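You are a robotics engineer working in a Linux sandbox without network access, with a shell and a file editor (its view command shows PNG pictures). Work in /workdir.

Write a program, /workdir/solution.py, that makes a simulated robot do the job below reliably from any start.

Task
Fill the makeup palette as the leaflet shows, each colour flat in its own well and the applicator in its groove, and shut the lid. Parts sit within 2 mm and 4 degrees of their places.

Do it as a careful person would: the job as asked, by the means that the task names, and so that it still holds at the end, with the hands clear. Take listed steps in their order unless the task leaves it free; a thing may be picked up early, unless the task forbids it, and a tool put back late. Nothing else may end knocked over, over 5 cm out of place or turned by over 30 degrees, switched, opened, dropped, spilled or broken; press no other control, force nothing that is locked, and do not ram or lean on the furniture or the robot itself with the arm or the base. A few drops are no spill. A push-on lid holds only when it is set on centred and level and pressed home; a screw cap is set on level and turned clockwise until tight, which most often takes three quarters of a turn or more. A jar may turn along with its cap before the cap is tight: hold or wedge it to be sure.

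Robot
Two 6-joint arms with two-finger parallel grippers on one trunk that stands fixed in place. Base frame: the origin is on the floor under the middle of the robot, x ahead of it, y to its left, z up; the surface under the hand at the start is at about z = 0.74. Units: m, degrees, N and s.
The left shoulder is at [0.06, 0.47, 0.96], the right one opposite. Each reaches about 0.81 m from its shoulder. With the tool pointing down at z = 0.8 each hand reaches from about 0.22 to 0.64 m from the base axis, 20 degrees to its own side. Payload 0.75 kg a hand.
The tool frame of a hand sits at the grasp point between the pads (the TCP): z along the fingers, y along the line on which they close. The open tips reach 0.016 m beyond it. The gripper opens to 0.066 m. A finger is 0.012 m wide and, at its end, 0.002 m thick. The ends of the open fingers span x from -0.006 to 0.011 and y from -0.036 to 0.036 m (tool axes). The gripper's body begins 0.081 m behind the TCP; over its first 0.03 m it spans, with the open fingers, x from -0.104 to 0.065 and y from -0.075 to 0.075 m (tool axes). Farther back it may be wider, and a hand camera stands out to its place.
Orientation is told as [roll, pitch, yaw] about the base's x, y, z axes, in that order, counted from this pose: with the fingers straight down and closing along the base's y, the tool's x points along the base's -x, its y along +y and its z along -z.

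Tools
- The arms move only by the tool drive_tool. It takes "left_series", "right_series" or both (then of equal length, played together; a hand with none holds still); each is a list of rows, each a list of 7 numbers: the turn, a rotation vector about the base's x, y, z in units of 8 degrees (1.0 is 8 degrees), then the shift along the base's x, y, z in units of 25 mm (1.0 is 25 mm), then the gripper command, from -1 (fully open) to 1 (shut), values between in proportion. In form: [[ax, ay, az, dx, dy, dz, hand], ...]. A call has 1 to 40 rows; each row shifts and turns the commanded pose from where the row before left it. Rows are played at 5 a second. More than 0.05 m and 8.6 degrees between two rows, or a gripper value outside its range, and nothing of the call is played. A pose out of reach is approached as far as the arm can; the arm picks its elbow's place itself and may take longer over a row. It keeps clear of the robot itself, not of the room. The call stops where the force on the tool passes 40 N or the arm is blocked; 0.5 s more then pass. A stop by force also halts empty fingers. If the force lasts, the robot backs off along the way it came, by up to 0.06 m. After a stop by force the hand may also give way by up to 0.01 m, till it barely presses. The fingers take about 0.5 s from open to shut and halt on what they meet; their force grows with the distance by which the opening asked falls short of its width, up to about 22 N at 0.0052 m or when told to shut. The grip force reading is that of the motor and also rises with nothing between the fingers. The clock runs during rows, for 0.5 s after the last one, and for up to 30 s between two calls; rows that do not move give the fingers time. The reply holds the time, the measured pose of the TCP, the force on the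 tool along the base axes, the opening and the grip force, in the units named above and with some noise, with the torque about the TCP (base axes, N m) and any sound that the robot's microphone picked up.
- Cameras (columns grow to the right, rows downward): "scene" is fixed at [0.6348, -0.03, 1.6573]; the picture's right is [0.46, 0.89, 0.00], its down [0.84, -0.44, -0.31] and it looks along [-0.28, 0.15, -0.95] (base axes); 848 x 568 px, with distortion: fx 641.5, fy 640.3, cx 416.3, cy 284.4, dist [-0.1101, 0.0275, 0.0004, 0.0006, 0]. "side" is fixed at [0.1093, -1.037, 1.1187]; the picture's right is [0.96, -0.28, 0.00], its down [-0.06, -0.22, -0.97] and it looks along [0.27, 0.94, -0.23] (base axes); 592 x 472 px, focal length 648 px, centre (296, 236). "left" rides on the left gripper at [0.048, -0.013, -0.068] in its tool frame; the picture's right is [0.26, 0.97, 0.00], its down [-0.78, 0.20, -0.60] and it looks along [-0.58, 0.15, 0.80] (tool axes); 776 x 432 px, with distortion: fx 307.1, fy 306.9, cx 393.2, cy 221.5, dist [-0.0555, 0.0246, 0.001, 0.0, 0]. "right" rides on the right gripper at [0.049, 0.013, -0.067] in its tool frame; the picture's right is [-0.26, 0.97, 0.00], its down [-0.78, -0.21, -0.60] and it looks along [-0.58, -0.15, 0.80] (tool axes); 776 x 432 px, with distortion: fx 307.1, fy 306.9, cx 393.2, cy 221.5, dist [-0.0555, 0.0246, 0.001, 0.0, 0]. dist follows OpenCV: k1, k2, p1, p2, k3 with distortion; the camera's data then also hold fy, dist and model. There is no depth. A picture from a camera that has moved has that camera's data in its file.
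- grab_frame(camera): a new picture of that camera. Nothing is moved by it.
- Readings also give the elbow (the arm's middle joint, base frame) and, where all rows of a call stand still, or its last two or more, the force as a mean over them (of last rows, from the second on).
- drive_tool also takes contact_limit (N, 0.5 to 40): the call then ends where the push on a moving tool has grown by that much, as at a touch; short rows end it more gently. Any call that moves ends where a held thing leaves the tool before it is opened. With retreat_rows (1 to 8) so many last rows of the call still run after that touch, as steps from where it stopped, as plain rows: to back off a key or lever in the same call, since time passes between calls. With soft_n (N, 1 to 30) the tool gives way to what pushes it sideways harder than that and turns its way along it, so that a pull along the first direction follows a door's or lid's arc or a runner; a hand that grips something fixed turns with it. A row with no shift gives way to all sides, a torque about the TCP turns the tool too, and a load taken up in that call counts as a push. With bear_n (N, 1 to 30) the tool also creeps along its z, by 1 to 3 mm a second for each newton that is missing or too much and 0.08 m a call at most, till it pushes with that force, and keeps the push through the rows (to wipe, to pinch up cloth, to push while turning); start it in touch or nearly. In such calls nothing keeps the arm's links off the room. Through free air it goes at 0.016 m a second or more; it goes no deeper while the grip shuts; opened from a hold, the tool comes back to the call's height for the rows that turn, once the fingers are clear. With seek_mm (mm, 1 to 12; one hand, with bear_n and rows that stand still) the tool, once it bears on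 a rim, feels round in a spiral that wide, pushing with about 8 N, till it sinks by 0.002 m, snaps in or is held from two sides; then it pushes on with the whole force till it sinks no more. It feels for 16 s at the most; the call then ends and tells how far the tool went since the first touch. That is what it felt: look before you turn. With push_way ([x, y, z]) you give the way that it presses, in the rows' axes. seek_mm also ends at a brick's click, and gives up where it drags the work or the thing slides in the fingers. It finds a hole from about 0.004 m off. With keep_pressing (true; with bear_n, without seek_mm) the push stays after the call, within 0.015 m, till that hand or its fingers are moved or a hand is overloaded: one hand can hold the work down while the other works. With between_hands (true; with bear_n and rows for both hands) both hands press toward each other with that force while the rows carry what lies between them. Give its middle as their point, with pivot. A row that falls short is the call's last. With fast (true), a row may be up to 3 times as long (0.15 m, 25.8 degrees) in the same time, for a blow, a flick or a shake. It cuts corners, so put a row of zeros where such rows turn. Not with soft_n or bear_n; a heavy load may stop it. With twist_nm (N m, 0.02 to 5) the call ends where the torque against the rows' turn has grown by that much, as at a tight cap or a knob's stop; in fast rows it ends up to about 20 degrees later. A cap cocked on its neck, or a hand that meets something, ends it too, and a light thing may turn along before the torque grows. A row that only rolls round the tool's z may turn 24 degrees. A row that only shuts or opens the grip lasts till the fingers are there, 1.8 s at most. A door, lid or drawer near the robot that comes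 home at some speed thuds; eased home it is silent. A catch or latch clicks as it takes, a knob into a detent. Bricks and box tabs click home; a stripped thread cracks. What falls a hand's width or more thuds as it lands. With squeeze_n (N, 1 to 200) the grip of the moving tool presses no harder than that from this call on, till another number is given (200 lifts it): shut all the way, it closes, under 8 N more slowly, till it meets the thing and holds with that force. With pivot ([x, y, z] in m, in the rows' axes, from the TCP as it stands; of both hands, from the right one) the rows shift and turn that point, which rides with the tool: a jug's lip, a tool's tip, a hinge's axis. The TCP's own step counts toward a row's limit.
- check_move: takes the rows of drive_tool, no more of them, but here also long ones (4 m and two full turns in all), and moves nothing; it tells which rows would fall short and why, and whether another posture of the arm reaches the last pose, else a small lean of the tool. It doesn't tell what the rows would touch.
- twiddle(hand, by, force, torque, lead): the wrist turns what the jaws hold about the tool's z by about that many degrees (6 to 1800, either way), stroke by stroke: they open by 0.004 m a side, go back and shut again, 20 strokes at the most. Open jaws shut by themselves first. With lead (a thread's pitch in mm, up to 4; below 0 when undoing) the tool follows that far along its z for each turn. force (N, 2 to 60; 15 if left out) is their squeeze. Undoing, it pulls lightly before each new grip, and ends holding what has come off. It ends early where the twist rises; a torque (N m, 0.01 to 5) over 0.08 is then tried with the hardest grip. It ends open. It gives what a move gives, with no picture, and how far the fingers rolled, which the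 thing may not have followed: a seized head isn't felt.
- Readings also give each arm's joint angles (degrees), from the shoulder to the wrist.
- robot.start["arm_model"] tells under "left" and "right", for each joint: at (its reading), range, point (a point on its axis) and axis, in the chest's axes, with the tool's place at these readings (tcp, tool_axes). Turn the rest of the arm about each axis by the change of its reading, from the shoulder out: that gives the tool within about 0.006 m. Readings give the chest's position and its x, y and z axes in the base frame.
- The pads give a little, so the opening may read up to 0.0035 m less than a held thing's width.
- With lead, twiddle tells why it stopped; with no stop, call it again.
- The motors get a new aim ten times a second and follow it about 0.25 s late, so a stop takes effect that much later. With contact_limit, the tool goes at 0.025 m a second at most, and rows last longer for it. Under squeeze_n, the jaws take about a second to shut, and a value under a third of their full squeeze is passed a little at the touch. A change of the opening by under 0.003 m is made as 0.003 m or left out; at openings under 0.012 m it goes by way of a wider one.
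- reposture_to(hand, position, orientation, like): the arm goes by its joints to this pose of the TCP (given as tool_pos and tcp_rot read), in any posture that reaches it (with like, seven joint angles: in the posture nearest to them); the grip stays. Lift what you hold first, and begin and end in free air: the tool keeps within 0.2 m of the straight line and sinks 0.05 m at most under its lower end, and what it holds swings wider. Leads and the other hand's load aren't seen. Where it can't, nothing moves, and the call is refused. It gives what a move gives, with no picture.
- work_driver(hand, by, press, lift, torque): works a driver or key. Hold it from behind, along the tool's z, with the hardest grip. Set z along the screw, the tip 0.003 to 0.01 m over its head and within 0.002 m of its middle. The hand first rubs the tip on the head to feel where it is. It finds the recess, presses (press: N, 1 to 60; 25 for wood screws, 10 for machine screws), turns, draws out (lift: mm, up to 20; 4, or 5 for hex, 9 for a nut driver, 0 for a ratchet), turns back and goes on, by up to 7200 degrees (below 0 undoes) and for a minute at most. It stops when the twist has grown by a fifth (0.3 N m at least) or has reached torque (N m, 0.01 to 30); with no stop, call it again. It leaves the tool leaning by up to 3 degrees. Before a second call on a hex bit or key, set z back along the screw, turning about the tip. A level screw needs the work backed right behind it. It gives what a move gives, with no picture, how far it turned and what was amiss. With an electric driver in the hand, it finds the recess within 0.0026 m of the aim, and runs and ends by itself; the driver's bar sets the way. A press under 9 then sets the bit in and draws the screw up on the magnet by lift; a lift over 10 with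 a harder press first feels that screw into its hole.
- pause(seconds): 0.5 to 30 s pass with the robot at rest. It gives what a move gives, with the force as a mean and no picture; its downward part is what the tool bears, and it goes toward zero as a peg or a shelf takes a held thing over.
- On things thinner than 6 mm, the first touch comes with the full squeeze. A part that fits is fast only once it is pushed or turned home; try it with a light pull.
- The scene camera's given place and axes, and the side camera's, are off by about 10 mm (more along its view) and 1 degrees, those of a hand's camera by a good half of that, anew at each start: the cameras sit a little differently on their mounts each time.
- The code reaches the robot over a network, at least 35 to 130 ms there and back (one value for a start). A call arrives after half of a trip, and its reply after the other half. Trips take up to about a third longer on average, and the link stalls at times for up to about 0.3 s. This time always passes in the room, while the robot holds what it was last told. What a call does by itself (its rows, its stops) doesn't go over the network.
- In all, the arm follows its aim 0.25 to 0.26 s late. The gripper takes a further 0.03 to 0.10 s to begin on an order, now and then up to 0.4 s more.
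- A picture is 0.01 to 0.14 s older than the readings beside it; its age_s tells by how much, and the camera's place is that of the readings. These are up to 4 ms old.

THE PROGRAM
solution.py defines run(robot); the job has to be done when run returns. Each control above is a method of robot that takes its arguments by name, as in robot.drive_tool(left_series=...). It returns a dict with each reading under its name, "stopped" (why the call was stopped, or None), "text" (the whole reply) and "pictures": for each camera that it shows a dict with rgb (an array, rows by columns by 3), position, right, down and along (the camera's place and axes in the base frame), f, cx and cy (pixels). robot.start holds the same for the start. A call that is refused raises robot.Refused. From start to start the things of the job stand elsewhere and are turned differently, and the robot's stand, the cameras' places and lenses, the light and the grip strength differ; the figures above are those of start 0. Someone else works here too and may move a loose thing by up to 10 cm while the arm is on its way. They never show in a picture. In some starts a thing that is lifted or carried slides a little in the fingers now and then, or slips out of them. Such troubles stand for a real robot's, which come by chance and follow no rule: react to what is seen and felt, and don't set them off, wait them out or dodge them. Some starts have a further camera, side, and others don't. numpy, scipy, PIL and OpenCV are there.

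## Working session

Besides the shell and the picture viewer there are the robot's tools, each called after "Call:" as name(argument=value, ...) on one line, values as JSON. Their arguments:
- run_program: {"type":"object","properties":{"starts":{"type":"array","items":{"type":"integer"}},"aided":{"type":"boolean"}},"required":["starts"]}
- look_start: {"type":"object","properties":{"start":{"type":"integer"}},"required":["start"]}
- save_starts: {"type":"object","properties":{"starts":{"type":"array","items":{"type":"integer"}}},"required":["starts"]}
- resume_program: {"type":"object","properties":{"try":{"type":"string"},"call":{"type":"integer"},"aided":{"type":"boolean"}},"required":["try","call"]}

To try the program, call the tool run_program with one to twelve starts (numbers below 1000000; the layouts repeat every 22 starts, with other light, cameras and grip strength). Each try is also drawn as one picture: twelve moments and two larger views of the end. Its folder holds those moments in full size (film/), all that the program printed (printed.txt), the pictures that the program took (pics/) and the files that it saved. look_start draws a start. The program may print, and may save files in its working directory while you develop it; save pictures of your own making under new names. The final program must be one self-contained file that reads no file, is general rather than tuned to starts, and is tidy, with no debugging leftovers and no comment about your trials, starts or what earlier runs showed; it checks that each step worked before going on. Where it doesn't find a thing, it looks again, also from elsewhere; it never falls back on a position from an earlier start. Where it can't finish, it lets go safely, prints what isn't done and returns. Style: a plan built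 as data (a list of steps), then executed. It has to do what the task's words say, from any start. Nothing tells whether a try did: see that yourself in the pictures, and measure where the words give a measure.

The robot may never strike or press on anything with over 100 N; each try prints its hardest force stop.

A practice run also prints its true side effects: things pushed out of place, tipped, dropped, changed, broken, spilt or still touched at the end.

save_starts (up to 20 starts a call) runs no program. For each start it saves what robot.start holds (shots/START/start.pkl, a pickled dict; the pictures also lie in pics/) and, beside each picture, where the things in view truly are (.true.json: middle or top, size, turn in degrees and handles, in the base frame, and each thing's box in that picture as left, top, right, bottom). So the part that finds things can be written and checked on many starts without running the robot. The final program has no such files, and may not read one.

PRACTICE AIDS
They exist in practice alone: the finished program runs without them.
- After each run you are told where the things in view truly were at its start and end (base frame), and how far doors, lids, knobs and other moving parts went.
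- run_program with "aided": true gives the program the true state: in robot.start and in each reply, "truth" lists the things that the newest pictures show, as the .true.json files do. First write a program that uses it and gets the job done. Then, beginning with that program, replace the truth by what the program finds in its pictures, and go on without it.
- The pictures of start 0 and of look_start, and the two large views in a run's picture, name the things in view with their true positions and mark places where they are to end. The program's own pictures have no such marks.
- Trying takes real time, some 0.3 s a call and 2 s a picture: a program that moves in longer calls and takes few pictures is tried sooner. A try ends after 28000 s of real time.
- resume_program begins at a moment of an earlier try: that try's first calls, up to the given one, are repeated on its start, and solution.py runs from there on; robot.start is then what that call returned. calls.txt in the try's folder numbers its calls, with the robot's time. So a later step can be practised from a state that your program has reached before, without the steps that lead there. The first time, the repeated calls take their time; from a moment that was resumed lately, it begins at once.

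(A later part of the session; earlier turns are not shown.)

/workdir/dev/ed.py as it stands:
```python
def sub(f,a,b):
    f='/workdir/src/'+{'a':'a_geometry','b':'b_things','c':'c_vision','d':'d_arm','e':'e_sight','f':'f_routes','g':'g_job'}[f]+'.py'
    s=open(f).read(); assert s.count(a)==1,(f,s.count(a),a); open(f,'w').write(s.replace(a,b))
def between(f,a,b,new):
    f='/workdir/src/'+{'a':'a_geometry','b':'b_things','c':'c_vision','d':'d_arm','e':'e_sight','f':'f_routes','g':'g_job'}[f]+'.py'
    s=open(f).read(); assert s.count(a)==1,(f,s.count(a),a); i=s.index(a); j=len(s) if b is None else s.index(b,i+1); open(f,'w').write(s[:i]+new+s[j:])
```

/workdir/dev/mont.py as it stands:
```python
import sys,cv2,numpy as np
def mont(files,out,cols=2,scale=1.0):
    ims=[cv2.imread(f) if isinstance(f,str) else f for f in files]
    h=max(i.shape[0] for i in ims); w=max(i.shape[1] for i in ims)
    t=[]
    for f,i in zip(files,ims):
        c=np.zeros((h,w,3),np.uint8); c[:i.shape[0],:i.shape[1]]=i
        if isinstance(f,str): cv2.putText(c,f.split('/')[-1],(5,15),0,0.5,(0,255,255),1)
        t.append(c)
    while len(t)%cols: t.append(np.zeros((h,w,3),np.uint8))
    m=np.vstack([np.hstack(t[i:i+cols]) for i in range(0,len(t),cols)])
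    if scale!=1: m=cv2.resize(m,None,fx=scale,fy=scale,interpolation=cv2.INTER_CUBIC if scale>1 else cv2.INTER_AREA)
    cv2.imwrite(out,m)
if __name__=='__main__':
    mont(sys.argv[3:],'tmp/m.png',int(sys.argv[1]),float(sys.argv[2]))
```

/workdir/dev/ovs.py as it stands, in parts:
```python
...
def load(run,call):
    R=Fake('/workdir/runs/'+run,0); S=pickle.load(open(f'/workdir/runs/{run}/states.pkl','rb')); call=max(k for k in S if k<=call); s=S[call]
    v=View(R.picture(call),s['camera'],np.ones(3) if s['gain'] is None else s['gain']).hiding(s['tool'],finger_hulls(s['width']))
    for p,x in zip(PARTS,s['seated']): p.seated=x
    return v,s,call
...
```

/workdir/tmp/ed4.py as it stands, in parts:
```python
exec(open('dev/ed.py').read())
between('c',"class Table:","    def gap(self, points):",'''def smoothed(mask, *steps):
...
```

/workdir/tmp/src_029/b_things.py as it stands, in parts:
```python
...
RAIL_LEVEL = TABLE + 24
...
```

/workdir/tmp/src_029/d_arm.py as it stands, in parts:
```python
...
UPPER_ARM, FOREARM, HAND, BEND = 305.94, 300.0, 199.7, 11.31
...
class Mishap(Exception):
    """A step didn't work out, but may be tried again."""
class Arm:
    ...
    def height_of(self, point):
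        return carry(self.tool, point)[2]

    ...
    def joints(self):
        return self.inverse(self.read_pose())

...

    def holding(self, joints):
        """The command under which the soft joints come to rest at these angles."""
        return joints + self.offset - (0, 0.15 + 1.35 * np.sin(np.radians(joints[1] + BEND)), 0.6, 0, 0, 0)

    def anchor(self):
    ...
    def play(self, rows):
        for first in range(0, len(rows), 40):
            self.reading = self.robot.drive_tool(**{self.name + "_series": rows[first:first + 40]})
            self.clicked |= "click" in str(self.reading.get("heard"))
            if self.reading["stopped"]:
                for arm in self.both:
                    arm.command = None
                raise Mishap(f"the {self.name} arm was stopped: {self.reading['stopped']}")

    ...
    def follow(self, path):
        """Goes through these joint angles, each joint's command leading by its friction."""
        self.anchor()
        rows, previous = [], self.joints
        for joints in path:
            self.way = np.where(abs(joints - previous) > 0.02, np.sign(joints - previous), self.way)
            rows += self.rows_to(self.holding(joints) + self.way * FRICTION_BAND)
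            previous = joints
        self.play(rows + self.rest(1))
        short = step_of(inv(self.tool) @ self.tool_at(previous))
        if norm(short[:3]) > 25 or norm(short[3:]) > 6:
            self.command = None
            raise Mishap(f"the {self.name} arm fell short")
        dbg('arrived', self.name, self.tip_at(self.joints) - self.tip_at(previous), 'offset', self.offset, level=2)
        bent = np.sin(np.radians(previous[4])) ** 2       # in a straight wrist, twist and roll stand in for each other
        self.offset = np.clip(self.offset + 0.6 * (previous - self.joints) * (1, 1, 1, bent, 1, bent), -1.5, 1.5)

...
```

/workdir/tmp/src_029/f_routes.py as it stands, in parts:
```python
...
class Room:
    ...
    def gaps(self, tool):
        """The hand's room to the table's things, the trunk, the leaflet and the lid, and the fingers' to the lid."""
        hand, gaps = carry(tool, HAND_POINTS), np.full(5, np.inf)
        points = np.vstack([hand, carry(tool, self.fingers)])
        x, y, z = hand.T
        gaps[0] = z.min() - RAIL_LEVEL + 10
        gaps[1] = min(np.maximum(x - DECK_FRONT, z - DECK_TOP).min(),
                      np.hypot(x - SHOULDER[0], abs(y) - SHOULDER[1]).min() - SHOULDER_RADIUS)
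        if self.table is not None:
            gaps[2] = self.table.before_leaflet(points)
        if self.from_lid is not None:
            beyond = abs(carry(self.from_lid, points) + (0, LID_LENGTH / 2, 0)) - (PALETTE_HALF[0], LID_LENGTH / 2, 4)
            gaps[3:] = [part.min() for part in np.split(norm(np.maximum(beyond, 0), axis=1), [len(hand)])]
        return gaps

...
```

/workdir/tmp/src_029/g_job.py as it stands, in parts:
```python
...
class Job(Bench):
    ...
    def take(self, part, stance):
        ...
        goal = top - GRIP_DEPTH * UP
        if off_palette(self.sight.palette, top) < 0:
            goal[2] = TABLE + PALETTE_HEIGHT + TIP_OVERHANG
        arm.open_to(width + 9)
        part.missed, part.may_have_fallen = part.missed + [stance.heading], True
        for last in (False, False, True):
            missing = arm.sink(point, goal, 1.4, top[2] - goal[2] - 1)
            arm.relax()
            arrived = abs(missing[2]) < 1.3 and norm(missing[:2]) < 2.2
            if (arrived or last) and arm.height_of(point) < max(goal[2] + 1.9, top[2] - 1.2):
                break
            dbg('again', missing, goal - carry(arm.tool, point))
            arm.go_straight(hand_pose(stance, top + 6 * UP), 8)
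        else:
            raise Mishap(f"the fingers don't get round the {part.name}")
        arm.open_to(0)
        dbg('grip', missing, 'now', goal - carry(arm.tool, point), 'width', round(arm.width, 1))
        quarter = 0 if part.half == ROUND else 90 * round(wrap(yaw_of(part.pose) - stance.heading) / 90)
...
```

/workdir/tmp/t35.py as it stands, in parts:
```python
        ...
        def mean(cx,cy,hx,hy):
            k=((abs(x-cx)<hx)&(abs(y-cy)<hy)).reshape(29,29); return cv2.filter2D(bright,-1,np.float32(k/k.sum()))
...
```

```bash
cd /workdir && awk -F'[][]' '{n=$2+0} (n>=493&&n<=511)||(n>=676&&n<=701)' runs/030_start125/debug.txt | cut -c1-170; grep -v "^  " runs/030_start125/debug.txt | awk -F'[][]' '{n=$2+0} n>=920' | grep -v TRUTH | cut -c1-170 | head -50
```

```text
  [493] arrived right [ 0.82  0.85 -0.07] offset [-0.08 -0.13  0.15  0.13 -0.14 -0.35]
[493] grasp highlighter left [  1.  26. 270.] [  1.  26. 174.] 5.9 [359.64  89.92 757.11]
  [493] route -2.21 0.0 0.0 0.0 0.0
  [494] arrived right [-1.63 -0.47 -0.93] offset [-0.1  -0.25  0.4   0.16 -0.22 -0.37]
  [494] route -0.1 0.0 0.0 0.0 0.0
  [496] arrived left [-4.95 -2.65 -0.26] offset [ 0.23  0.61 -0.65  0.01 -0.07  0.08]
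  [498] part highlighter 1.0 found [ 1.12  0.03 -0.57] lean 0.1 z 748.0
  [499] arrived left [-2.19 -1.11 -0.62] offset [-0.12  1.01 -1.5   0.03  0.83 -0.06]
  [500] part highlighter 1.0 found [-0.07  0.15 -0.73] lean 0.0 z 747.9
  [501] sink [  1.68   0.74 -10.12] [-0.26  0.8  -1.08 -0.14 -0.05  0.01]
  [502] sink [ 1.1  -0.09 -8.02] [-0.29  1.02 -1.42 -0.13  0.04 -0.05]
  [503] sink [-0.18 -1.48 -2.23] [-0.22  0.69 -1.05 -0.02  0.11  0.08]
  [504] sink [-0.41 -1.86 -2.82] [ 0.24  0.82 -1.09  0.22 -0.24 -0.12]
  [505] sink [-1.39 -0.4  -3.3 ] [ 0.32  0.74 -0.85  0.32 -0.22 -0.1 ]
  [506] sink [-0.62 -1.13 -1.62] [ 0.42  0.74 -0.36  0.18 -0.11  0.15]
  [507] sink [ 0.38  1.25 -2.11] [ 0.29  0.59 -0.64  0.01 -0.15  0.15]
  [508] sink [ 1.16 -1.35  0.58] [-0.21  0.7  -0.34  0.4  -0.2  -0.26]
[510] grip [ 1.16 -1.35  0.58] now [ 1.71 -3.58  3.56] width 42.9
  [511] arrived left [-2.43  4.3  -7.8 ] offset [-0.17  1.14 -1.5  -0.2   1.25  0.07]
  [511] route -0.28 0.0 0.0 0.0 0.0
  [676] palette fit 0.95 540
[676] scene palette 0.95 [ 1.01  0.07  0.47 -0.02 -0.09 -0.32]
[676] grasp highlighter left [  1.  26. 270.] [  1.  26. 174.] 8.5 [359.71  89.36 757.08]
  [676] route -0.1 0.0 0.0 0.0 0.0
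  [678] arrived left [-5.77 -2.07 -0.73] offset [ 0.24  0.67 -0.7  -0.08  0.01  0.19]
  [680] part highlighter 1.0 found [-3.96  0.83 -0.12] lean 0.1 z 748.0
  [681] arrived left [-3.09  2.05 -4.61] offset [-0.1   1.08 -1.5  -0.11  0.82  0.1 ]
  [682] part highlighter 0.98 found [-0.16  0.03 -0.73] lean 0.0 z 748.0
  [683] sink [ 2.84 -2.41 -5.89] [-0.35  0.83 -0.82  0.    0.06 -0.  ]
  [684] sink [ 3.81 -4.58 -0.31] [-0.41  1.05 -1.62  0.09  0.1  -0.09]
  [685] sink [ 4.   -5.26  3.24] [-0.37  1.28 -1.24 -0.42  0.06 -0.  ]
[686] again [ 4.   -5.26  3.24] [ 3.98 -5.12  3.25]
  [687] arrived left [-2.47  3.   -4.93] offset [-0.24  1.26 -1.5  -0.05  1.3   0.01]
  [687] sink [ 2.47 -3.03 -4.22] [-0.02 -0.86 -0.9  -0.11  0.06 -0.26]
  [688] sink [ 1.19 -0.75 -7.49] [-0.27  1.01 -1.1  -0.15  0.29  0.  ]
  [689] sink [ 0.35 -2.64 -2.91] [-0.22  1.01 -1.4  -0.16  0.34  0.25]
  [690] sink [ 1.88 -3.89  0.65] [ 0.25  0.91 -1.18 -0.3  -0.11  0.13]
  [691] sink [ 1.77 -3.79  3.45] [ 0.33  1.12 -1.35 -0.25  0.19 -0.04]
[692] again [ 1.77 -3.79  3.45] [ 1.7  -3.26  3.45]
  [693] arrived left [-0.79  3.84 -3.85] offset [-0.27  1.17 -1.5  -0.01  1.09 -0.01]
  [693] sink [ 0.82 -3.87 -5.31] [ 0.02 -0.83 -0.8   0.04 -0.02 -0.09]
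  [694] sink [ 0.05 -0.92 -6.8 ] [ 0.33  1.   -1.46 -0.58  0.82  0.49]
  [695] sink [ 1.33 -2.37 -4.83] [ 0.41  1.23 -1.48 -0.56  0.49  0.52]
  [696] sink [ 0.91 -2.26 -2.02] [ 0.41  1.34 -1.28 -0.52  0.76  0.54]
  [697] sink [ 1.4  -2.59  0.68] [ 0.38  1.46 -1.57 -0.44  1.05  0.43]
  [698] sink [ 2.5  -3.99  3.54] [ 0.4   1.53 -1.54 -0.57  0.91  0.61]
[700] grip [ 2.5  -3.99  3.54] now [ 2.26 -5.42  3.53] width 42.9
  [701] arrived left [-2.    3.04 -5.17] offset [-0.24  1.12 -1.5   0.11  0.77 -0.16]
  [701] route -0.43 0.0 0.0 0.0 0.0
[920] at release: [ 6.05 -1.49  0.72]
[920] MISHAP Mishap("the highlighter doesn't go into its well")
[936] set down [ 1.   -0.33 -0.03]
[939] grasp highlighter left [  1.  26. 300.] [  1.  26. 174.] 4.1 [359.56  89.32 757.09]
[955] again [ 2.97 -1.66  2.43] [ 3.18 -1.55  3.73]
[962] again [ 2.56 -1.91  3.94] [ 2.62 -2.04  3.84]
[972] grip [ 0.75 -0.31  0.54] now [ 1.21 -0.76 -1.07] width 42.8
[988] pressed: free 4.9 at [ 0.54 -0.45 -4.55]
[989] at release: [ 1.55 -1.14 -3.16]
[995] lie highlighter 0.88 116 [-0.1   0.24  0.31  0.37 -0.49  0.79] highest 0.6
[995] grasp blusher right [ 1. 26. 95.] [ 1. 26. 84.] 1.2 [395.31  85.35 757.01]
[1014] grip [-0.42  0.32 -0.49] now [ 0.4   0.52 -0.72] width 24.8
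[1017] held [(0.59, 23, array([-0.41, -0.  ,  0.57,  0.  , -0.  ,  0.32])), (0.6, 24, array([-0.41,  0.01,  0.6 ,  0.  ,  0.07,  0.29]))]
[1030] pressed: free 4.5 at [-0.39  0.17 -4.51]
[1031] at release: [-0.49  0.07 -4.41]
[1037] lie blusher 1.0 132 [ 0.14  0.24  0.4   1.54 -0.25  0.09] highest 0.8
[1037] grasp bronzer right [ 1. 34. 95.] [ 1. 34. 84.] 1.0 [430.32  81.87 757.45]
[1049] again [3.66 1.75 1.04] [3.89 2.59 0.9 ]
[1060] grip [-0.07 -0.34 -0.3 ] now [-0.63 -0.36 -0.2 ] width 24.8
[1063] held [(0.7, 28, array([-0.38, -0.01,  0.46, -0.  , -0.  , -0.12])), (0.7, 28, array([-0.35, -0.01,  0.43, -0.01,  0.22, -0.04]))]
[1072] pressed: free 4.0 at [-0.48 -0.62 -3.47]
[1074] at release: [-0.47  0.48 -4.02]
[1080] lie bronzer 1.0 132 [-0.46 -0.14  0.19 -0.78 -0.69 -0.09] highest 0.6
[1080] hook 0.5 ('left', (True, 20, 0), (0, 15))
[1080] grasp applicator right [  1.  18. 182.] [ 1. 18. 84.] 4.0 [452.97  21.08 757.4 ]
[1100] again [ 0.3   0.79 -0.26] [-1.6  -0.21 -2.99]
[1112] grip [ 1.7  -0.19 -0.2 ] now [ 1.89 -0.33  0.29] width 6.3
[1116] held [(0.67, 31, array([ 0.64,  0.26, -0.77,  0.02, -0.03,  0.13])), (0.78, 36, array([-0.29,  0.24, -1.48,  0.01, -2.3 ,  0.4 ]))]
[1125] pressed: free 3.5 at [-0.46 -1.02 -3.09]
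[1127] at release: [ 0.09  0.37 -4.73]
[1133] lie applicator 1.0 67 [ 0.7  -0.26 -0.9   0.    0.68 -0.18] highest -0.3
[1136] scene palette 0.94 [ 0.71 -0.52  0.24 -0.01  0.26 -0.04]
[1136] hook 0.5 ('left', (True, 20, 0), (0, 15))
[1139] ready [-0.58 -0.43  0.67 -0.13 -0.    0.07]
[1140] behind [-1.21  0.29  1.61  0.17 -0.08  0.1 ]
[1141] TEXT ["left joints allow a turn about the tool's z of: [50.0, -290.0]", 'heard: click']
[1142] lid True -0.0
```

```bash
cd /workdir && python3 - <<'E'
import pickle
L=pickle.load(open('/workdir/runs/030_start125/log.pkl','rb'))
for i in list(range(494,511))+list(range(680,688)):
    m,k,d=L[i]; print(i,m[:5],d.get('left_joint angles'),d.get('left_tool_pos'),d.get('left_ft_force'),len(k.get('left_series',[])) if k else None)
E
```

```text
494 drive [-0.7, -30.3, 0.0, 130.0, 0.4, 78.0, -3.4] [0.2638, 0.4711, 0.9985] [-0.1, -0.3, 0.1] 0
495 drive [55.8, 46.2, 0.0, 64.9, 14.7, 54.6, 117.9] [0.3569, -0.0405, 0.8289] [-8.1, 13.0, 1.0] 40
496 drive [58.5, 62.0, 0.0, 42.7, 17.0, 50.6, 138.2] [0.3702, -0.1235, 0.7973] [-8.4, 13.8, 3.0] 16
497 drive [58.5, 62.0, 0.0, 42.7, 17.2, 50.7, 138.2] [0.3696, -0.1234, 0.797] [-9.1, 16.2, 3.2] 4
498 grab_ None None None 0
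499 drive [58.0, 64.8, 0.0, 41.5, 18.2, 49.5, 136.6] [0.3745, -0.1219, 0.7748] [-7.2, 9.4, 2.8] 9
500 grab_ None None None 0
501 drive [57.9, 64.8, 0.0, 41.5, 18.1, 49.6, 136.8] [0.375, -0.1215, 0.7744] [-12.2, 18.0, 3.2] 4
502 drive [57.8, 65.0, 0.0, 41.4, 18.1, 49.5, 136.7] [0.3756, -0.1207, 0.7723] [-9.3, 15.5, 3.7] 3
503 drive [57.7, 65.7, 0.0, 41.0, 18.0, 49.5, 136.6] [0.3769, -0.1194, 0.7665] [-8.7, 13.0, 2.7] 3
504 drive [57.7, 65.8, 0.0, 40.8, 17.7, 49.8, 136.9] [0.3771, -0.1191, 0.7671] [-10.8, 18.1, 2.9] 3
505 drive [57.7, 66.0, 0.0, 40.3, 17.7, 49.8, 136.8] [0.378, -0.1205, 0.7676] [-7.5, 12.3, 5.1] 3
506 drive [57.8, 66.1, 0.0, 40.5, 17.7, 49.7, 136.7] [0.3773, -0.1198, 0.7659] [3.7, -4.9, 1.8] 3
507 drive [57.9, 66.3, 0.0, 40.1, 17.9, 49.7, 136.7] [0.3763, -0.1221, 0.7664] [0.7, 0.3, 1.7] 3
508 drive [57.9, 66.3, 0.0, 40.4, 17.6, 49.9, 136.9] [0.3755, -0.1197, 0.7637] [3.0, -5.4, 1.0] 3
509 drive [57.9, 66.2, 0.0, 41.0, 17.6, 49.7, 136.9] [0.3748, -0.1183, 0.7607] [6.8, -11.5, -1.9] 2
510 drive [57.9, 66.2, 0.0, 41.0, 17.5, 49.8, 136.9] [0.375, -0.1176, 0.7607] [10.0, -16.3, -0.5] 4
680 grab_ None None None 0
681 drive [58.5, 62.8, 0.0, 46.1, 17.1, 47.0, 138.5] [0.3686, -0.1168, 0.7709] [-3.0, 4.1, 4.1] 9
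682 grab_ None None None 0
683 drive [58.5, 62.8, 0.0, 46.1, 17.0, 47.0, 138.5] [0.3688, -0.1165, 0.7702] [2.4, -3.5, 2.9] 4
684 drive [58.5, 63.4, 0.0, 46.0, 16.9, 47.2, 138.6] [0.3679, -0.1145, 0.7646] [-11.2, 17.3, 3.9] 3
685 drive [58.4, 63.8, 0.0, 45.9, 17.5, 47.2, 138.5] [0.3679, -0.1138, 0.761] [-4.9, 8.1, 5.3] 3
686 drive [58.4, 63.7, 0.0, 46.2, 17.4, 46.9, 138.5] [0.3679, -0.1139, 0.761] [10.2, -16.8, -1.2] 2
687 drive [58.4, 63.4, 0.0, 45.1, 17.2, 47.9, 138.2] [0.3693, -0.116, 0.7685] [-2.8, 2.8, -4.4] 7
```

```bash
cd /workdir && python3 - <<'E'
import pickle,glob,re,numpy as np,os
rows=[]
for run in sorted(glob.glob('runs/02[2-7]_*')+glob.glob('runs/030_*')):
    if not os.path.exists(run+'/debug.txt'): continue
    L=pickle.load(open(run+'/log.pkl','rb'))
    for l in open(run+'/debug.txt'):
        m=re.match(r'\s*\[(\d+)\] arrived (\w+) \[(.*?)\] offset \[(.*?)\]',l)
        if m:
            i=int(m[1]); j=L[i][2].get(m[2]+'_joint angles')
            if j: rows.append((j[3],*map(float,m[4].split()),*map(float,m[3].split())))
R=np.array(rows); print(len(R))
np.set_printoptions(precision=2,suppress=True,linewidth=200)
for lo,hi in ((30,45),(45,52),(52,60),(60,70),(70,85),(85,100),(100,120),(120,170)):
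    k=(R[:,0]>=lo)&(R[:,0]<hi)
    if k.any(): print(lo,hi,k.sum(),'mean',R[k,1:7].mean(0),'sd',R[k,1:7].std(0),'sat',(abs(R[k,1:7])>1.49).mean(0),'err',R[k,7:].mean(0),R[k,7:].std(0))
E
```

```text
5051
30 45 39 mean [ 0.05  0.15 -0.21  0.01  0.14  0.01] sd [0.15 0.53 0.79 0.13 0.42 0.18] sat [0.  0.  0.1 0.  0.  0. ] err [-0.62 -0.22 -0.19] [1.93 2.07 3.13]
45 52 270 mean [ 0.01  0.09 -0.12 -0.01  0.06 -0.02] sd [0.11 0.39 0.56 0.18 0.36 0.2 ] sat [0.   0.   0.07 0.   0.   0.  ] err [-0.29  0.11 -0.38] [1.41 1.57 2.59]
52 60 582 mean [ 0.01  0.06 -0.04 -0.01 -0.01  0.  ] sd [0.14 0.31 0.48 0.18 0.31 0.21] sat [0.   0.   0.02 0.   0.   0.  ] err [-0.11  0.15 -0.42] [1.52 1.39 2.32]
60 70 851 mean [ 0.01 -0.01 -0.   -0.01 -0.02  0.03] sd [0.19 0.29 0.4  0.2  0.29 0.28] sat [0.   0.   0.01 0.   0.   0.  ] err [ 0.12 -0.08 -0.28] [1.87 1.51 1.86]
70 85 1219 mean [-0.   -0.02  0.01 -0.   -0.03 -0.  ] sd [0.19 0.28 0.36 0.2  0.29 0.27] sat [0. 0. 0. 0. 0. 0.] err [ 0.22 -0.05  0.  ] [1.4  1.36 1.37]
85 100 773 mean [ 0.03 -0.   -0.06  0.01  0.04  0.06] sd [0.2  0.26 0.34 0.19 0.3  0.3 ] sat [0. 0. 0. 0. 0. 0.] err [ 0.17 -0.18  0.27] [1.35 1.36 1.25]
100 120 535 mean [-0.   -0.03  0.03 -0.    0.05 -0.02] sd [0.2  0.27 0.33 0.18 0.27 0.26] sat [0. 0. 0. 0. 0. 0.] err [ 0.36 -0.1   0.1 ] [1.29 1.2  1.58]
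120 170 782 mean [ 0.01 -0.19  0.13  0.01  0.02 -0.01] sd [0.19 0.34 0.43 0.18 0.31 0.28] sat [0.   0.   0.01 0.   0.   0.  ] err [-0.61  0.15 -0.4 ] [1.4  1.13 1.64]
```

```bash
cd /workdir && python3 - <<'E'
import pickle,glob,re,numpy as np,os
rows=[]
for run in sorted(glob.glob('runs/02[2-7]_*')+glob.glob('runs/030_*')):
    if not os.path.exists(run+'/debug.txt'): continue
    lines=[l for l in open(run+'/debug.txt') if not l.startswith('  ')]
    for n,l in enumerate(lines):
        m=re.match(r'\[(\d+)\] grip \[(.*?)\] now \[(.*?)\] width (.*)',l)
        if m:
            z=float(m[3].split()[2]); rows.append(z)
            if z>1.7: print(run[5:],l.strip(),'|',' / '.join(x.strip()[:70] for x in lines[n+1:n+6] if 'pressed' in x or 'MISHAP' in x or 'set down' in x or 'release' in x))
R=np.array(rows); print(len(R),np.percentile(R,[1,5,25,50,75,95,99]))
E
```

```text
022_start20 [466] grip [ 0.44 -0.86  2.23] now [-0.11 -0.91  2.06] width 24.4 | [481] pressed: free 3.7 at [ 0.81  0.01 -3.25] / [483] at release: [ 0.84 -1.31 -3.38]
022_start3 [534] grip [ 0.26  0.57 -0.29] now [0.06 1.39 2.03] width 24.8 | [550] pressed: free 1.8 at [ 0.08  1.4  -1.35] / [552] at release: [-0.15  0.45 -1.44]
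022_start9 [737] grip [-0.34  0.14  0.61] now [3.63 2.31 4.57] width 6.7 | [782] pressed: free -0.8 at [ 1.28 -1.26  0.44] / [784] at release: [-1.38  1.39  0.62]
023_start11 [1727] grip [ 0.35  0.67 -0.34] now [1.76 2.3  2.14] width 24.8 | [1740] pressed: free 1.6 at [-0.34 -0.04 -1.82] / [1742] at release: [-0.37 -0.26 -2.33]
023_start11 [1825] grip [1.02 1.5  0.86] now [1.55 3.79 2.19] width 42.9 | [1839] pressed: free 2.8 at [ 1.52 -0.69 -3.1 ] / [1841] at release: [ 1.95 -0.78 -3.34]
023_start19 [1784] grip [ 1.84 -0.44  0.52] now [2.28 1.47 1.84] width 24.9 | [1794] pressed: free 1.9 at [-1.58 -0.48 -2.18] / [1796] at release: [-1.28  1.1  -1.89]
024_start26 [173] grip [1.59 0.91 0.98] now [1.34 1.51 2.25] width 24.5 | [188] pressed: free 1.5 at [-0.53  0.27 -1.62] / [190] at release: [ 0.97 -0.47 -1.37]
024_start26 [386] grip [ 0.15 -0.62  1.15] now [ 0.31 -0.29  2.53] width 24.5 | [399] pressed: free 1.3 at [-0.56 -0.83 -1.28] / [401] at release: [2.59 3.61 1.44] / [412] pressed: free 1.3 at [-0.53 -1.   -1.43]
024_start40 [229] grip [0.3  0.43 0.29] now [1.72 1.75 3.97] width 24.6 | [248] pressed: free -0.2 at [0.35 0.67 0.05] / [250] at release: [-2.39 -0.26  0.5 ] / [270] pressed: free -0.2 at [-0.59  0.01 -0.33]
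024_start42 [48] grip [1.15 1.34 0.09] now [1.64 1.94 1.78] width 24.5 | [64] pressed: free 2.0 at [ 0.    0.87 -1.63] / [66] at release: [ 0.03  0.75 -1.45] / [81] pressed: free 2.0 at [-0.8   0.18 -2.11]
025_start58 [577] grip [-0.77 -0.46 -0.21] now [-0.4  -0.17  1.89] width 6.5 | [603] pressed: free 1.8 at [ 0.34  0.12 -1.24] / [605] at release: [-0.56  1.27 -2.  ]
025_start60 [50] grip [0.43 1.86 1.27] now [1.51 2.87 3.32] width 24.6 | [61] pressed: free 0.8 at [-1.02  0.05 -1.29] / [63] at release: [-0.29  4.71 -1.18] / [73] pressed: free 0.8 at [-1.24  0.48 -0.42]
030_start114 [939] grip [ 0.04 -1.89  1.3 ] now [ 1.31 -3.48  3.27] width 24.8 | [959] set down [-3.2  -4.61 -0.19] / [1000] pressed: free 3.1 at [ 0.23 -0.35 -3.4 ]
030_start125 [510] grip [ 1.16 -1.35  0.58] now [ 1.71 -3.58  3.56] width 42.9 | [523] pressed: free 0.3 at [ 0.97 -0.58 -0.41] / [525] at release: [ 0.18  1.74 -0.28] / [536] pressed: free 0.2 at [ 0.28  0.61 -1.09]
030_start125 [606] grip [ 0.58 -1.44 -0.13] now [ 0.96 -3.08  3.27] width 42.9 | [623] pressed: free 0.5 at [-0.18 -0.69 -0.47] / [625] at release: [-0.99 -4.19  0.78] / [635] pressed: free 0.5 at [-0.62  0.7  -0.52]
030_start125 [700] grip [ 2.5  -3.99  3.54] now [ 2.26 -5.42  3.53] width 42.9 | [714] pressed: free 0.2 at [-0.23  0.63 -0.84] / [716] at release: [-1.83  1.44 -0.16] / [736] pressed: free 0.2 at [ 0.34 -0.9  -0.54]
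030_start125 [840] grip [ 4.31 -3.93  3.94] now [ 4.85 -4.7   3.93] width 42.9 | [862] pressed: free -0.1 at [ 0.84  0.24 -0.21] / [864] at release: [-1.07  1.08  0.03] / [881] pressed: free -0.1 at [ 0.07  1.12 -0.35]
774 [-2.0597 -1.2705 -0.6    -0.25    0.2     1.037   2.7298]
```

```bash
cd /workdir && python3 dev/pp.py 2>&1 | tail -3; cat dev/pp.py; python3 - <<'E'
import pickle
L=pickle.load(open('/workdir/runs/030_start114/log.pkl','rb'))
g=[i for i,e in enumerate(L) if e[0]=='grab_frame']
print([(i,n) for n,i in enumerate(g) if 630<i<790 or 1300<i<1310 or 1385<i<1395 or 1440<i<1452])
E
ls runs/030_start114/pics | sed -n '1,8p'
```

```text
    run,cols,w=sys.argv[1],int(sys.argv[2]),int(sys.argv[3]); ims=[]
               ~~~~~~~~^^^
IndexError: list index out of range
"""pp.py run cols width name... -> montage"""
import sys,glob; sys.path.append('/workdir/dev'); import cv2
from mont import mont
run,cols,w=sys.argv[1],int(sys.argv[2]),int(sys.argv[3]); ims=[]
for n in sys.argv[4:]:
    if ':' in n: run,n=n.split(':')
    f=glob.glob(f'/workdir/runs/{run}/pics/{int(n):03d}_*.png')[0]
    im=cv2.imread(f); k=w/im.shape[1]; im=cv2.resize(im,None,fx=k,fy=k,interpolation=cv2.INTER_AREA); cv2.putText(im,run[4:]+' '+f.split('/')[-1],(5,15),0,.5,(255,0,255),2); ims.append(im)
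mont(ims,'/workdir/tmp/m.png',cols)
[(632, 99), (636, 100), (639, 101), (641, 102), (666, 103), (668, 104), (670, 105), (674, 106), (677, 107), (681, 108), (685, 109), (689, 110), (691, 111), (695, 112), (697, 113), (728, 114), (730, 115), (733, 116), (737, 117), (740, 118), (744, 119), (748, 120), (752, 121), (754, 122), (758, 123), (761, 124), (763, 125), (1301, 194), (1303, 195), (1307, 196), (1387, 208), (1391, 209), (1394, 210), (1442, 220), (1444, 221), (1448, 222), (1451, 223)]
000_left.json
000_left.png
000_right.json
000_right.png
000_scene.json
000_scene.png
000_side.json
000_side.png
```

```bash
cd /workdir && ls runs/030_start114/pics/*.png | awk -F/ '{print $4}' | sort -n | sed -n '103,110p'; python3 - <<'E'
import glob,os,pickle,sys
sys.path.append('dev')
import cv2
from mont import mont
run='runs/030_start114'
L=pickle.load(open(run+'/log.pkl','rb'))
files=[f for f in sorted(glob.glob(run+'/pics/*.png'),key=lambda f:int(os.path.basename(f).split('_')[0])) if not os.path.basename(f).startswith('000_')]
g=[i for i,e in enumerate(L) if e[0]=='grab_frame']
ims=[]
for c in (636,641,695,697,1307,1448):
    f=files[g.index(c)]; im=cv2.imread(f); cv2.putText(im,str(c)+' '+os.path.basename(f),(5,15),0,.5,(255,0,255),2); ims.append(im)
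mont(ims,'tmp/m.png',2)
E
```

```text
678_right.png
681_scene.png
685_left.png
688_left.png
690_left.png
716_right.png
718_right.png
720_scene.png
```

View /workdir/tmp/m.png

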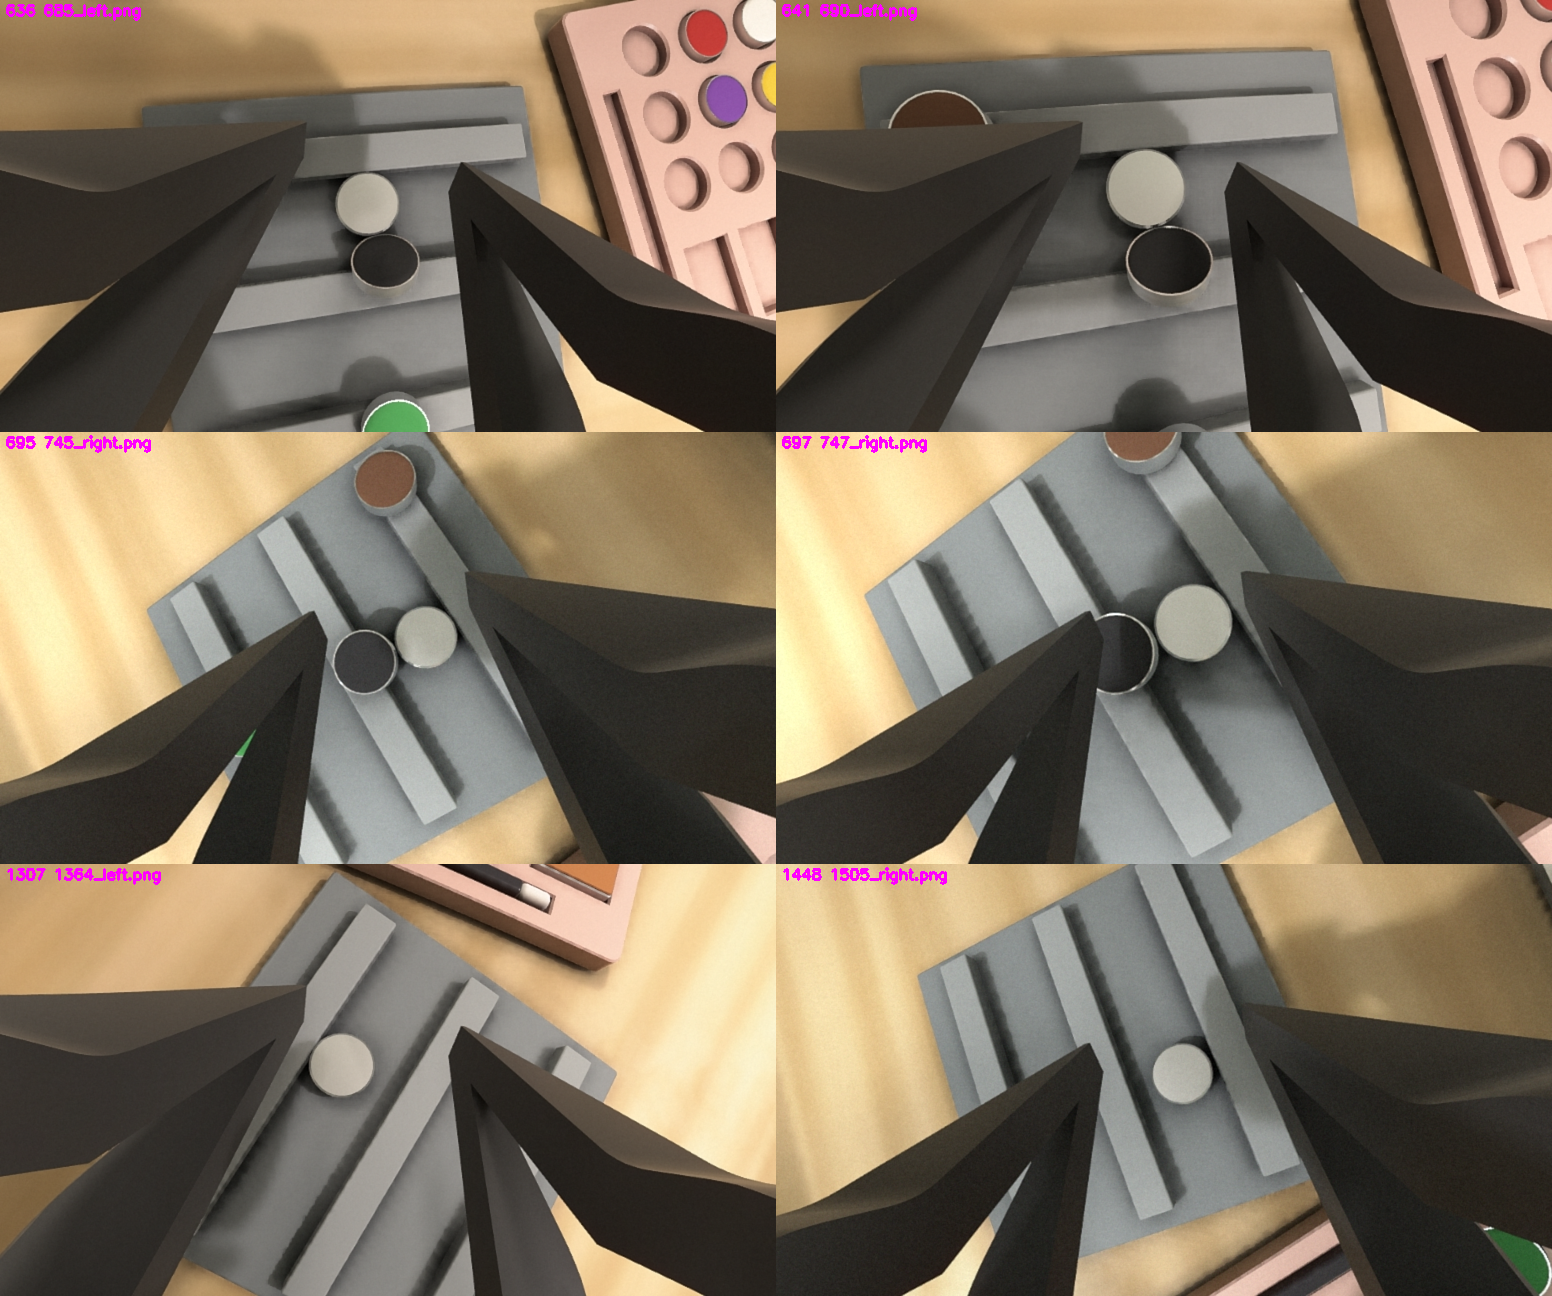

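```bash
cd /workdir && rm -rf tmp/src_030 && cp -r src tmp/src_030 && grep "part overturned" runs/030_start114/debug.txt | cut -c1-120 && python3 - <<'E'
exec(open('dev/ed.py').read())
sub('d','''            if self.reading["stopped"]:
                for arm in self.both:
                    arm.command = None
                raise Mishap(f"the {self.name} arm was stopped: {self.reading['stopped']}")''',
'''            if self.reading["stopped"] or "out of reach" in self.reading["text"]:
                for arm in self.both:
                    arm.command = None
                raise Mishap(f"the {self.name} arm was stopped: {self.reading['stopped'] or 'out of reach'}")''')
sub('d','''    def holding(self, joints):
        """The command under which the soft joints come to rest at these angles."""
        return joints + self.offset - (0, 0.15 + 1.35 * np.sin(np.radians(joints[1] + BEND)), 0.6, 0, 0, 0)
''','''    def offset_at(self, joints):
        """The learnt offset within its bounds. Near full stretch a small error in reach is a large one in angle."""
        bound = np.interp(joints[2], (42, 62), (3, 1.5))
        return np.clip(self.offset, -bound, bound)

    def holding(self, joints):
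        """The command under which the soft joints come to rest at these angles."""
        sag = (0, 0.15 + 1.35 * np.sin(np.radians(joints[1] + BEND)), 0.6, 0, 0, 0)
        return joints + self.offset_at(joints) - sag
''')
sub('d','''        self.offset = np.clip(self.offset + 0.6 * (previous - self.joints) * (1, 1, 1, bent, 1, bent), -1.5, 1.5)''',
'''        self.offset = self.offset_at(previous) + 0.6 * (previous - self.joints) * (1, 1, 1, bent, 1, bent)''')
sub('f','''        x, y, z = hand.T
        gaps[0] = z.min() - RAIL_LEVEL + 10
''','''        x, y, z = points.T
        gaps[0] = hand[:, 2].min() - RAIL_LEVEL + 10
''')
sub('g','''            arrived = abs(missing[2]) < 1.3 and norm(missing[:2]) < 2.2
''','''            arrived = abs(missing[2]) < 1.3 and norm(missing[:2]) < 2.2 and arm.height_of(point) > goal[2] - 2
''')
E
python3 - <<'E'
import json,glob
for f in glob.glob('/workdir/shots/0/pics/*scene*.true.json')[:1]:
    d=json.load(open(f)); 
    for t in (d if isinstance(d,list) else d.get('things',d)): print(str(t)[:230])
E
```

```text
[353] part overturned pan 0.95 found [ 1.65  2.44 -6.21] lean 0.0 z 757.9
  [356] part overturned pan 1.0 found [-0.27 -0.58 -0.19] lean 6.7 z 758.2
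  [358] part overturned pan 0.87 found [-0.18  0.2  -3.06] lean 22.4 z 754.7
  [434] part overturned pan 0.87 found [-2.02  0.01 -4.8 ] lean 0.0 z 759.4
  [437] part overturned pan 0.95 found [-0.33 -0.13  0.7 ] lean 13.8 z 759.9
  [439] part overturned pan 0.87 found [-0.47 -0.09 -0.73] lean 14.0 z 759.1
  [490] part overturned pan 1.0 found [-0.95 -0.84 -3.98] lean 0.0 z 763.9
  [492] part overturned pan 0.97 found [ 0.32  0.11 -3.9 ] lean 0.0 z 763.6
[540] part overturned pan 1.0 found [ 0.59  3.13 -5.83] lean 0.0 z 758.1
  [543] part overturned pan 0.92 found [-0.03  0.17 -0.16] lean 0.2 z 758.0
  [545] part overturned pan 0.84 found [-0.03  0.29  0.22] lean 0.4 z 758.2
[636] part overturned pan 0.95 found [-1.72  1.12 -6.13] lean 0.0 z 758.0
  [639] part overturned pan 0.89 found [0.31 0.3  0.89] lean 8.4 z 758.9
  [641] part overturned pan 0.92 found [0.07 0.27 0.11] lean 8.5 z 759.0
  [695] part overturned pan 1.0 found [-1.18  0.17 -2.64] lean 0.0 z 763.9
  [697] part overturned pan 0.97 found [ 0.23  0.02 -3.44] lean 0.0 z 763.7
  [758] part overturned pan 0.97 found [-0.45 -0.04 -4.29] lean 0.0 z 759.7
  [761] part overturned pan 0.89 found [ 0.22 -0.18 -0.21] lean 0.3 z 759.4
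  [763] part overturned pan 0.95 found [ 0.34 -0.59  0.21] lean 9.0 z 759.6
[1307] part overturned pan 0.92 found [ 0.9   2.64 -7.71] lean 0.0 z 756.1
  [1310] part overturned pan 0.84 found [-0.02 -0.03 -0.51] lean 0.1 z 755.6
  [1312] part overturned pan 0.87 found [-0.   -0.09  1.03] lean 0.2 z 756.6
[1391] part overturned pan 0.95 found [-1.54  0.62 -6.29] lean 0.0 z 757.7
  [1394] part overturned pan 0.95 found [-0.42  0.21  0.28] lean 0.2 z 757.8
  [1396] part overturned pan 0.84 found [ 0.43  0.04 -0.17] lean 0.6 z 757.8
  [1448] part overturned pan 0.97 found [-0.4  -0.48 -4.51] lean 0.0 z 759.6
  [1451] part overturned pan 0.97 found [-0.08 -0.16  0.43] lean 0.1 z 763.8
  [1453] part overturned pan 0.92 found [ 0.06  0.72 -4.09] lean 0.0 z 763.6
  [1505] part overturned pan 0.95 found [-0.24 -0.6  -3.53] lean 0.0 z 763.9
  [1507] part overturned pan 0.97 found [-0.23 -0.21 -3.56] lean 0.1 z 763.6
  [1558] part overturned pan 0.89 found [-1.82  0.45 -5.13] lean 0.0 z 758.9
  [1561] part overturned pan 0.89 found [ 0.14 -0.01 -0.99] lean 0.1 z 757.8
  [1563] part overturned pan 0.95 found [-0.78  0.36  1.5 ] lean 9.3 z 759.4
  [1615] part overturned pan 0.97 found [-0.15 -0.59 -5.46] lean 18.4 z 759.2
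  [1621] part overturned pan 1.0 found [ 0.76  3.08 -0.62] lean 9.4 z 759.3
  [1623] part overturned pan 0.97 found [ 0.16  0.01 -0.78] lean 9.3 z 758.6
  [1750] part overturned pan 1.0 found [-0.35 -0.63 -3.69] lean 0.0 z 763.9
  [1752] part overturned pan 0.95 found [-0.49  0.4  -3.83] lean 0.0 z 763.7
[1817] part overturned pan 0.87 found [-0.6  -1.07 -6.37] lean 0.0 z 757.7
  [1820] part overturned pan 0.89 found [-1.04 -0.2   3.18] lean 0.0 z 763.9
  [1822] part overturned pan 0.97 found [ 0.17  0.38 -4.23] lean 6.9 z 760.0
{'name': 'makeup palette', 'centre': [0.458, -0.007, 0.748], 'size': [0.19, 0.146, 0.017], 'yaw': -91.0, 'tilt': 0, 'foot_top_z': [0.74, 0.756], 'box': [282, 296, 444, 441]}
{'name': 'white eyeshadow pan', 'centre': [0.465, 0.16, 0.76], 'size': [0.026, 0.026, 0.008], 'yaw': -90.0, 'tilt': 0, 'foot_top_z': [0.756, 0.764], 'box': [459, 309, 478, 327]}
{'name': 'yellow eyeshadow pan', 'centre': [0.41, 0.16, 0.76], 'size': [0.026, 0.026, 0.008], 'yaw': -90.0, 'tilt': 0, 'foot_top_z': [0.756, 0.764], 'box': [442, 276, 459, 295]}
{'name': 'orange eyeshadow pan', 'centre': [0.52, 0.215, 0.76], 'size': [0.026, 0.026, 0.008], 'yaw': -90.0, 'tilt': 0, 'foot_top_z': [0.756, 0.764], 'box': [511, 325, 530, 343]}
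{'name': 'red eyeshadow pan', 'centre': [0.41, 0.27, 0.76], 'size': [0.026, 0.026, 0.008], 'yaw': -90.0, 'tilt': 0, 'foot_top_z': [0.756, 0.764], 'box': [506, 245, 524, 263]}
{'name': 'purple eyeshadow pan', 'centre': [0.52, 0.16, 0.76], 'size': [0.026, 0.026, 0.008], 'yaw': -90.0, 'tilt': 0, 'foot_top_z': [0.756, 0.764], 'box': [478, 342, 497, 361]}
{'name': 'blue eyeshadow pan', 'centre': [0.465, 0.27, 0.76], 'size': [0.026, 0.026, 0.008], 'yaw': -90.0, 'tilt': 0, 'foot_top_z': [0.756, 0.764], 'box': [525, 276, 543, 294]}
{'name': 'green eyeshadow pan', 'centre': [0.41, 0.215, 0.76], 'size': [0.026, 0.026, 0.008], 'yaw': -90.0, 'tilt': 0, 'foot_top_z': [0.756, 0.764], 'box': [474, 261, 492, 278]}
{'name': 'brown eyeshadow pan', 'centre': [0.52, 0.27, 0.76], 'size': [0.026, 0.026, 0.008], 'yaw': -90.0, 'tilt': 0, 'foot_top_z': [0.756, 0.764], 'box': [544, 307, 562, 325]}
{'name': 'black eyeshadow pan', 'centre': [0.465, 0.215, 0.76], 'size': [0.026, 0.026, 0.008], 'yaw': -90.0, 'tilt': 0, 'foot_top_z': [0.756, 0.764], 'box': [493, 292, 511, 311]}
{'name': 'highlighter pan', 'centre': [0.465, -0.17, 0.76], 'size': [0.044, 0.026, 0.008], 'yaw': -87.0, 'tilt': 0, 'foot_top_z': [0.756, 0.764], 'box': [240, 408, 277, 441]}
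{'name': 'blusher pan', 'centre': [0.41, -0.17, 0.76], 'size': [0.044, 0.026, 0.008], 'yaw': -87.0, 'tilt': 0, 'foot_top_z': [0.756, 0.764], 'box': [225, 374, 261, 405]}
{'name': 'bronzer pan', 'centre': [0.52, -0.17, 0.76], 'size': [0.044, 0.026, 0.008], 'yaw': -87.0, 'tilt': 0, 'foot_top_z': [0.756, 0.764], 'box': [257, 445, 294, 477]}
{'name': 'applicator', 'centre': [0.465, -0.235, 0.76], 'size': [0.1, 0.008, 0.008], 'yaw': 0.0, 'tilt': 0, 'foot_top_z': [0.756, 0.763], 'box': [200, 413, 233, 481]}
{'name': 'palette lid', 'centre': [0.563, -0.008, 0.82], 'handles': [[0.59, -0.008, 0.887]], 'moves': 'turns', 'axis': [0.01, 1.0, 0.0], 'pivot': [0.528, -0.008, 0.754], 'now': 112.8, 'shut_open': [0.0, 115.0], 'box': [323, 382, 4
{'name': 'blusher board', 'centre': [0.465, -0.195, 0.748], 'size': [0.13, 0.17, 0.016], 'yaw': -90.0, 'tilt': 0, 'foot_top_z': [0.74, 0.756], 'box': [180, 360, 313, 513]}
```

```bash
cd /workdir && grep -h "part overturned" runs/02[0-7]*/debug.txt | cut -c1-110 | head -40; grep -l "part overturned" runs/0*/debug.txt
```

```text
[1059] part overturned pan 0.99 found [ -4.2    5.28 -20.71] lean 0.2 residual [ 0.    0.   -0.01 -0.02 -0.02 
  [1062] part overturned pan 0.9 found [-0.5  -0.75  2.29] lean 1.3 residual [ 0.33  0.25 -2.39 -0.47 -0.57 -0
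  [1064] part overturned pan 0.97 found [ 0.04  0.27 -1.18] lean 0.2 residual [ 0.03  0.22 -1.15 -0.66 -1.16 -
[1218] part overturned pan 1.0 found [ -4.98   6.54 -20.96] lean 0.1 residual [-0.01 -0.   -0.02 -0.01  0.03  
  [1221] part overturned pan 0.97 found [ 0.56 -0.26  1.12] lean 1.3 residual [-0.   -0.   -0.01  0.02  0.03 -
  [1223] part overturned pan 0.97 found [-0.27 -0.09  0.69] lean 2.5 residual [-0.14 -0.06  0.12  0.12  0.18  
[1297] part overturned pan 0.99 found [ -2.63  -6.05 -21.04] lean 0.1 residual [-0.01 -0.   -0.03 -0.04  0.07 
  [1300] part overturned pan 1.0 found [0.49 0.23 3.29] lean 9.6 residual [ 0. -0.  0. -0. -0. -0.] z 746.0
  [1302] part overturned pan 0.91 found [ 0.49 -0.13  0.12] lean 9.7 residual [ 0.25 -0.12  0.23 -0.07 -0.21 -
[142] part overturned pan 1.0 found [  1.78   5.38 -21.96] lean 0.0 residual [-0.    0.   -0.02  0.    0.08  0
  [145] part overturned pan 0.9 found [-0.5  -0.34  0.48] lean 0.2 residual [-0.    0.   -0.01 -0.02  0.04 -0.
  [147] part overturned pan 1.0 found [-0.52  0.02  0.1 ] lean 0.5 residual [-0.25 -0.   -0.15  0.09  0.2  -0.
[228] part overturned pan 1.0 found [  2.13   4.9  -18.67] lean 0.0 residual [ 0.03  0.46 -2.41  0.18  0.07 -0
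  [230] part overturned pan 0.9 found [-0.12  0.09 -0.73] lean 0.0 residual [-0.05  0.08 -0.69  0.4  -0.2  -0.
[400] part overturned pan 1.0 found [  1.58   5.06 -20.99] lean 0.0 residual [-0.   -0.   -0.03 -0.    0.06 -0
  [403] part overturned pan 1.0 found [-0.27 -0.25 -0.04] lean 0.1 residual [-0.   -0.   -0.    0.01  0.02  0.
  [405] part overturned pan 0.98 found [-0.28 -0.27  0.33] lean 0.2 residual [-0.15 -0.14 -0.05 -0.14  0.2   0
[490] part overturned pan 1.0 found [  2.03   5.66 -19.55] lean 0.0 residual [-0.34  0.57 -3.55 -0.03  0.35 -0
  [492] part overturned pan 1.0 found [ 0.37 -0.07 -1.12] lean 0.0 residual [ 0.07  0.06 -1.06  0.25  0.06  0.
[873] part overturned pan 0.77 found [-36.52 -52.22  38.54] lean 21.6 residual [ 0. -0. -0. -0. -0.  0.] z 756
[145] part overturned pan 1.0 found [ -7.59   4.35 -14.8 ] lean 0.0 residual [ 0.17 -0.1   0.93  0.02  0.23  0
  [147] part overturned pan 1.0 found [ 0.71 -0.39  3.01] lean 0.0 residual [ 0.38 -0.25  2.28  0.05 -0.2  -2.
[341] part overturned pan 1.0 found [  1.19   5.42 -15.97] lean 0.0 residual [-0.02  0.01  0.1  -0.13 -0.45  0
  [343] part overturned pan 0.8 found [ 0.4  -0.04  0.94] lean 0.1 residual [ 0.25  0.02  0.77  0.67  0.24 -0.
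[148] part overturned pan 1.0 found [  3.61   4.85 -14.72] lean 0.0 residual [ 0.16 -0.03  1.04  0.02  0.18  0
  [150] part overturned pan 1.0 found [-0.22 -0.09 -0.34] lean 0.0 residual [-0.11 -0.02 -0.24 -0.28 -0.05 -0.
[360] part overturned pan 1.0 found [ -1.16  -0.99 -15.12] lean 0.1 residual [-0.1  -0.11  0.85 -0.78 -0.53 -0
  [362] part overturned pan 0.98 found [0.5  0.24 0.  ] lean 0.0 residual [ 0.17  0.1   0.08 -0.18 -0.26  0.01
runs/026_start2/debug.txt
runs/026_start7/debug.txt
runs/027_start13/debug.txt
runs/027_start7/debug.txt
runs/030_start114/debug.txt
```

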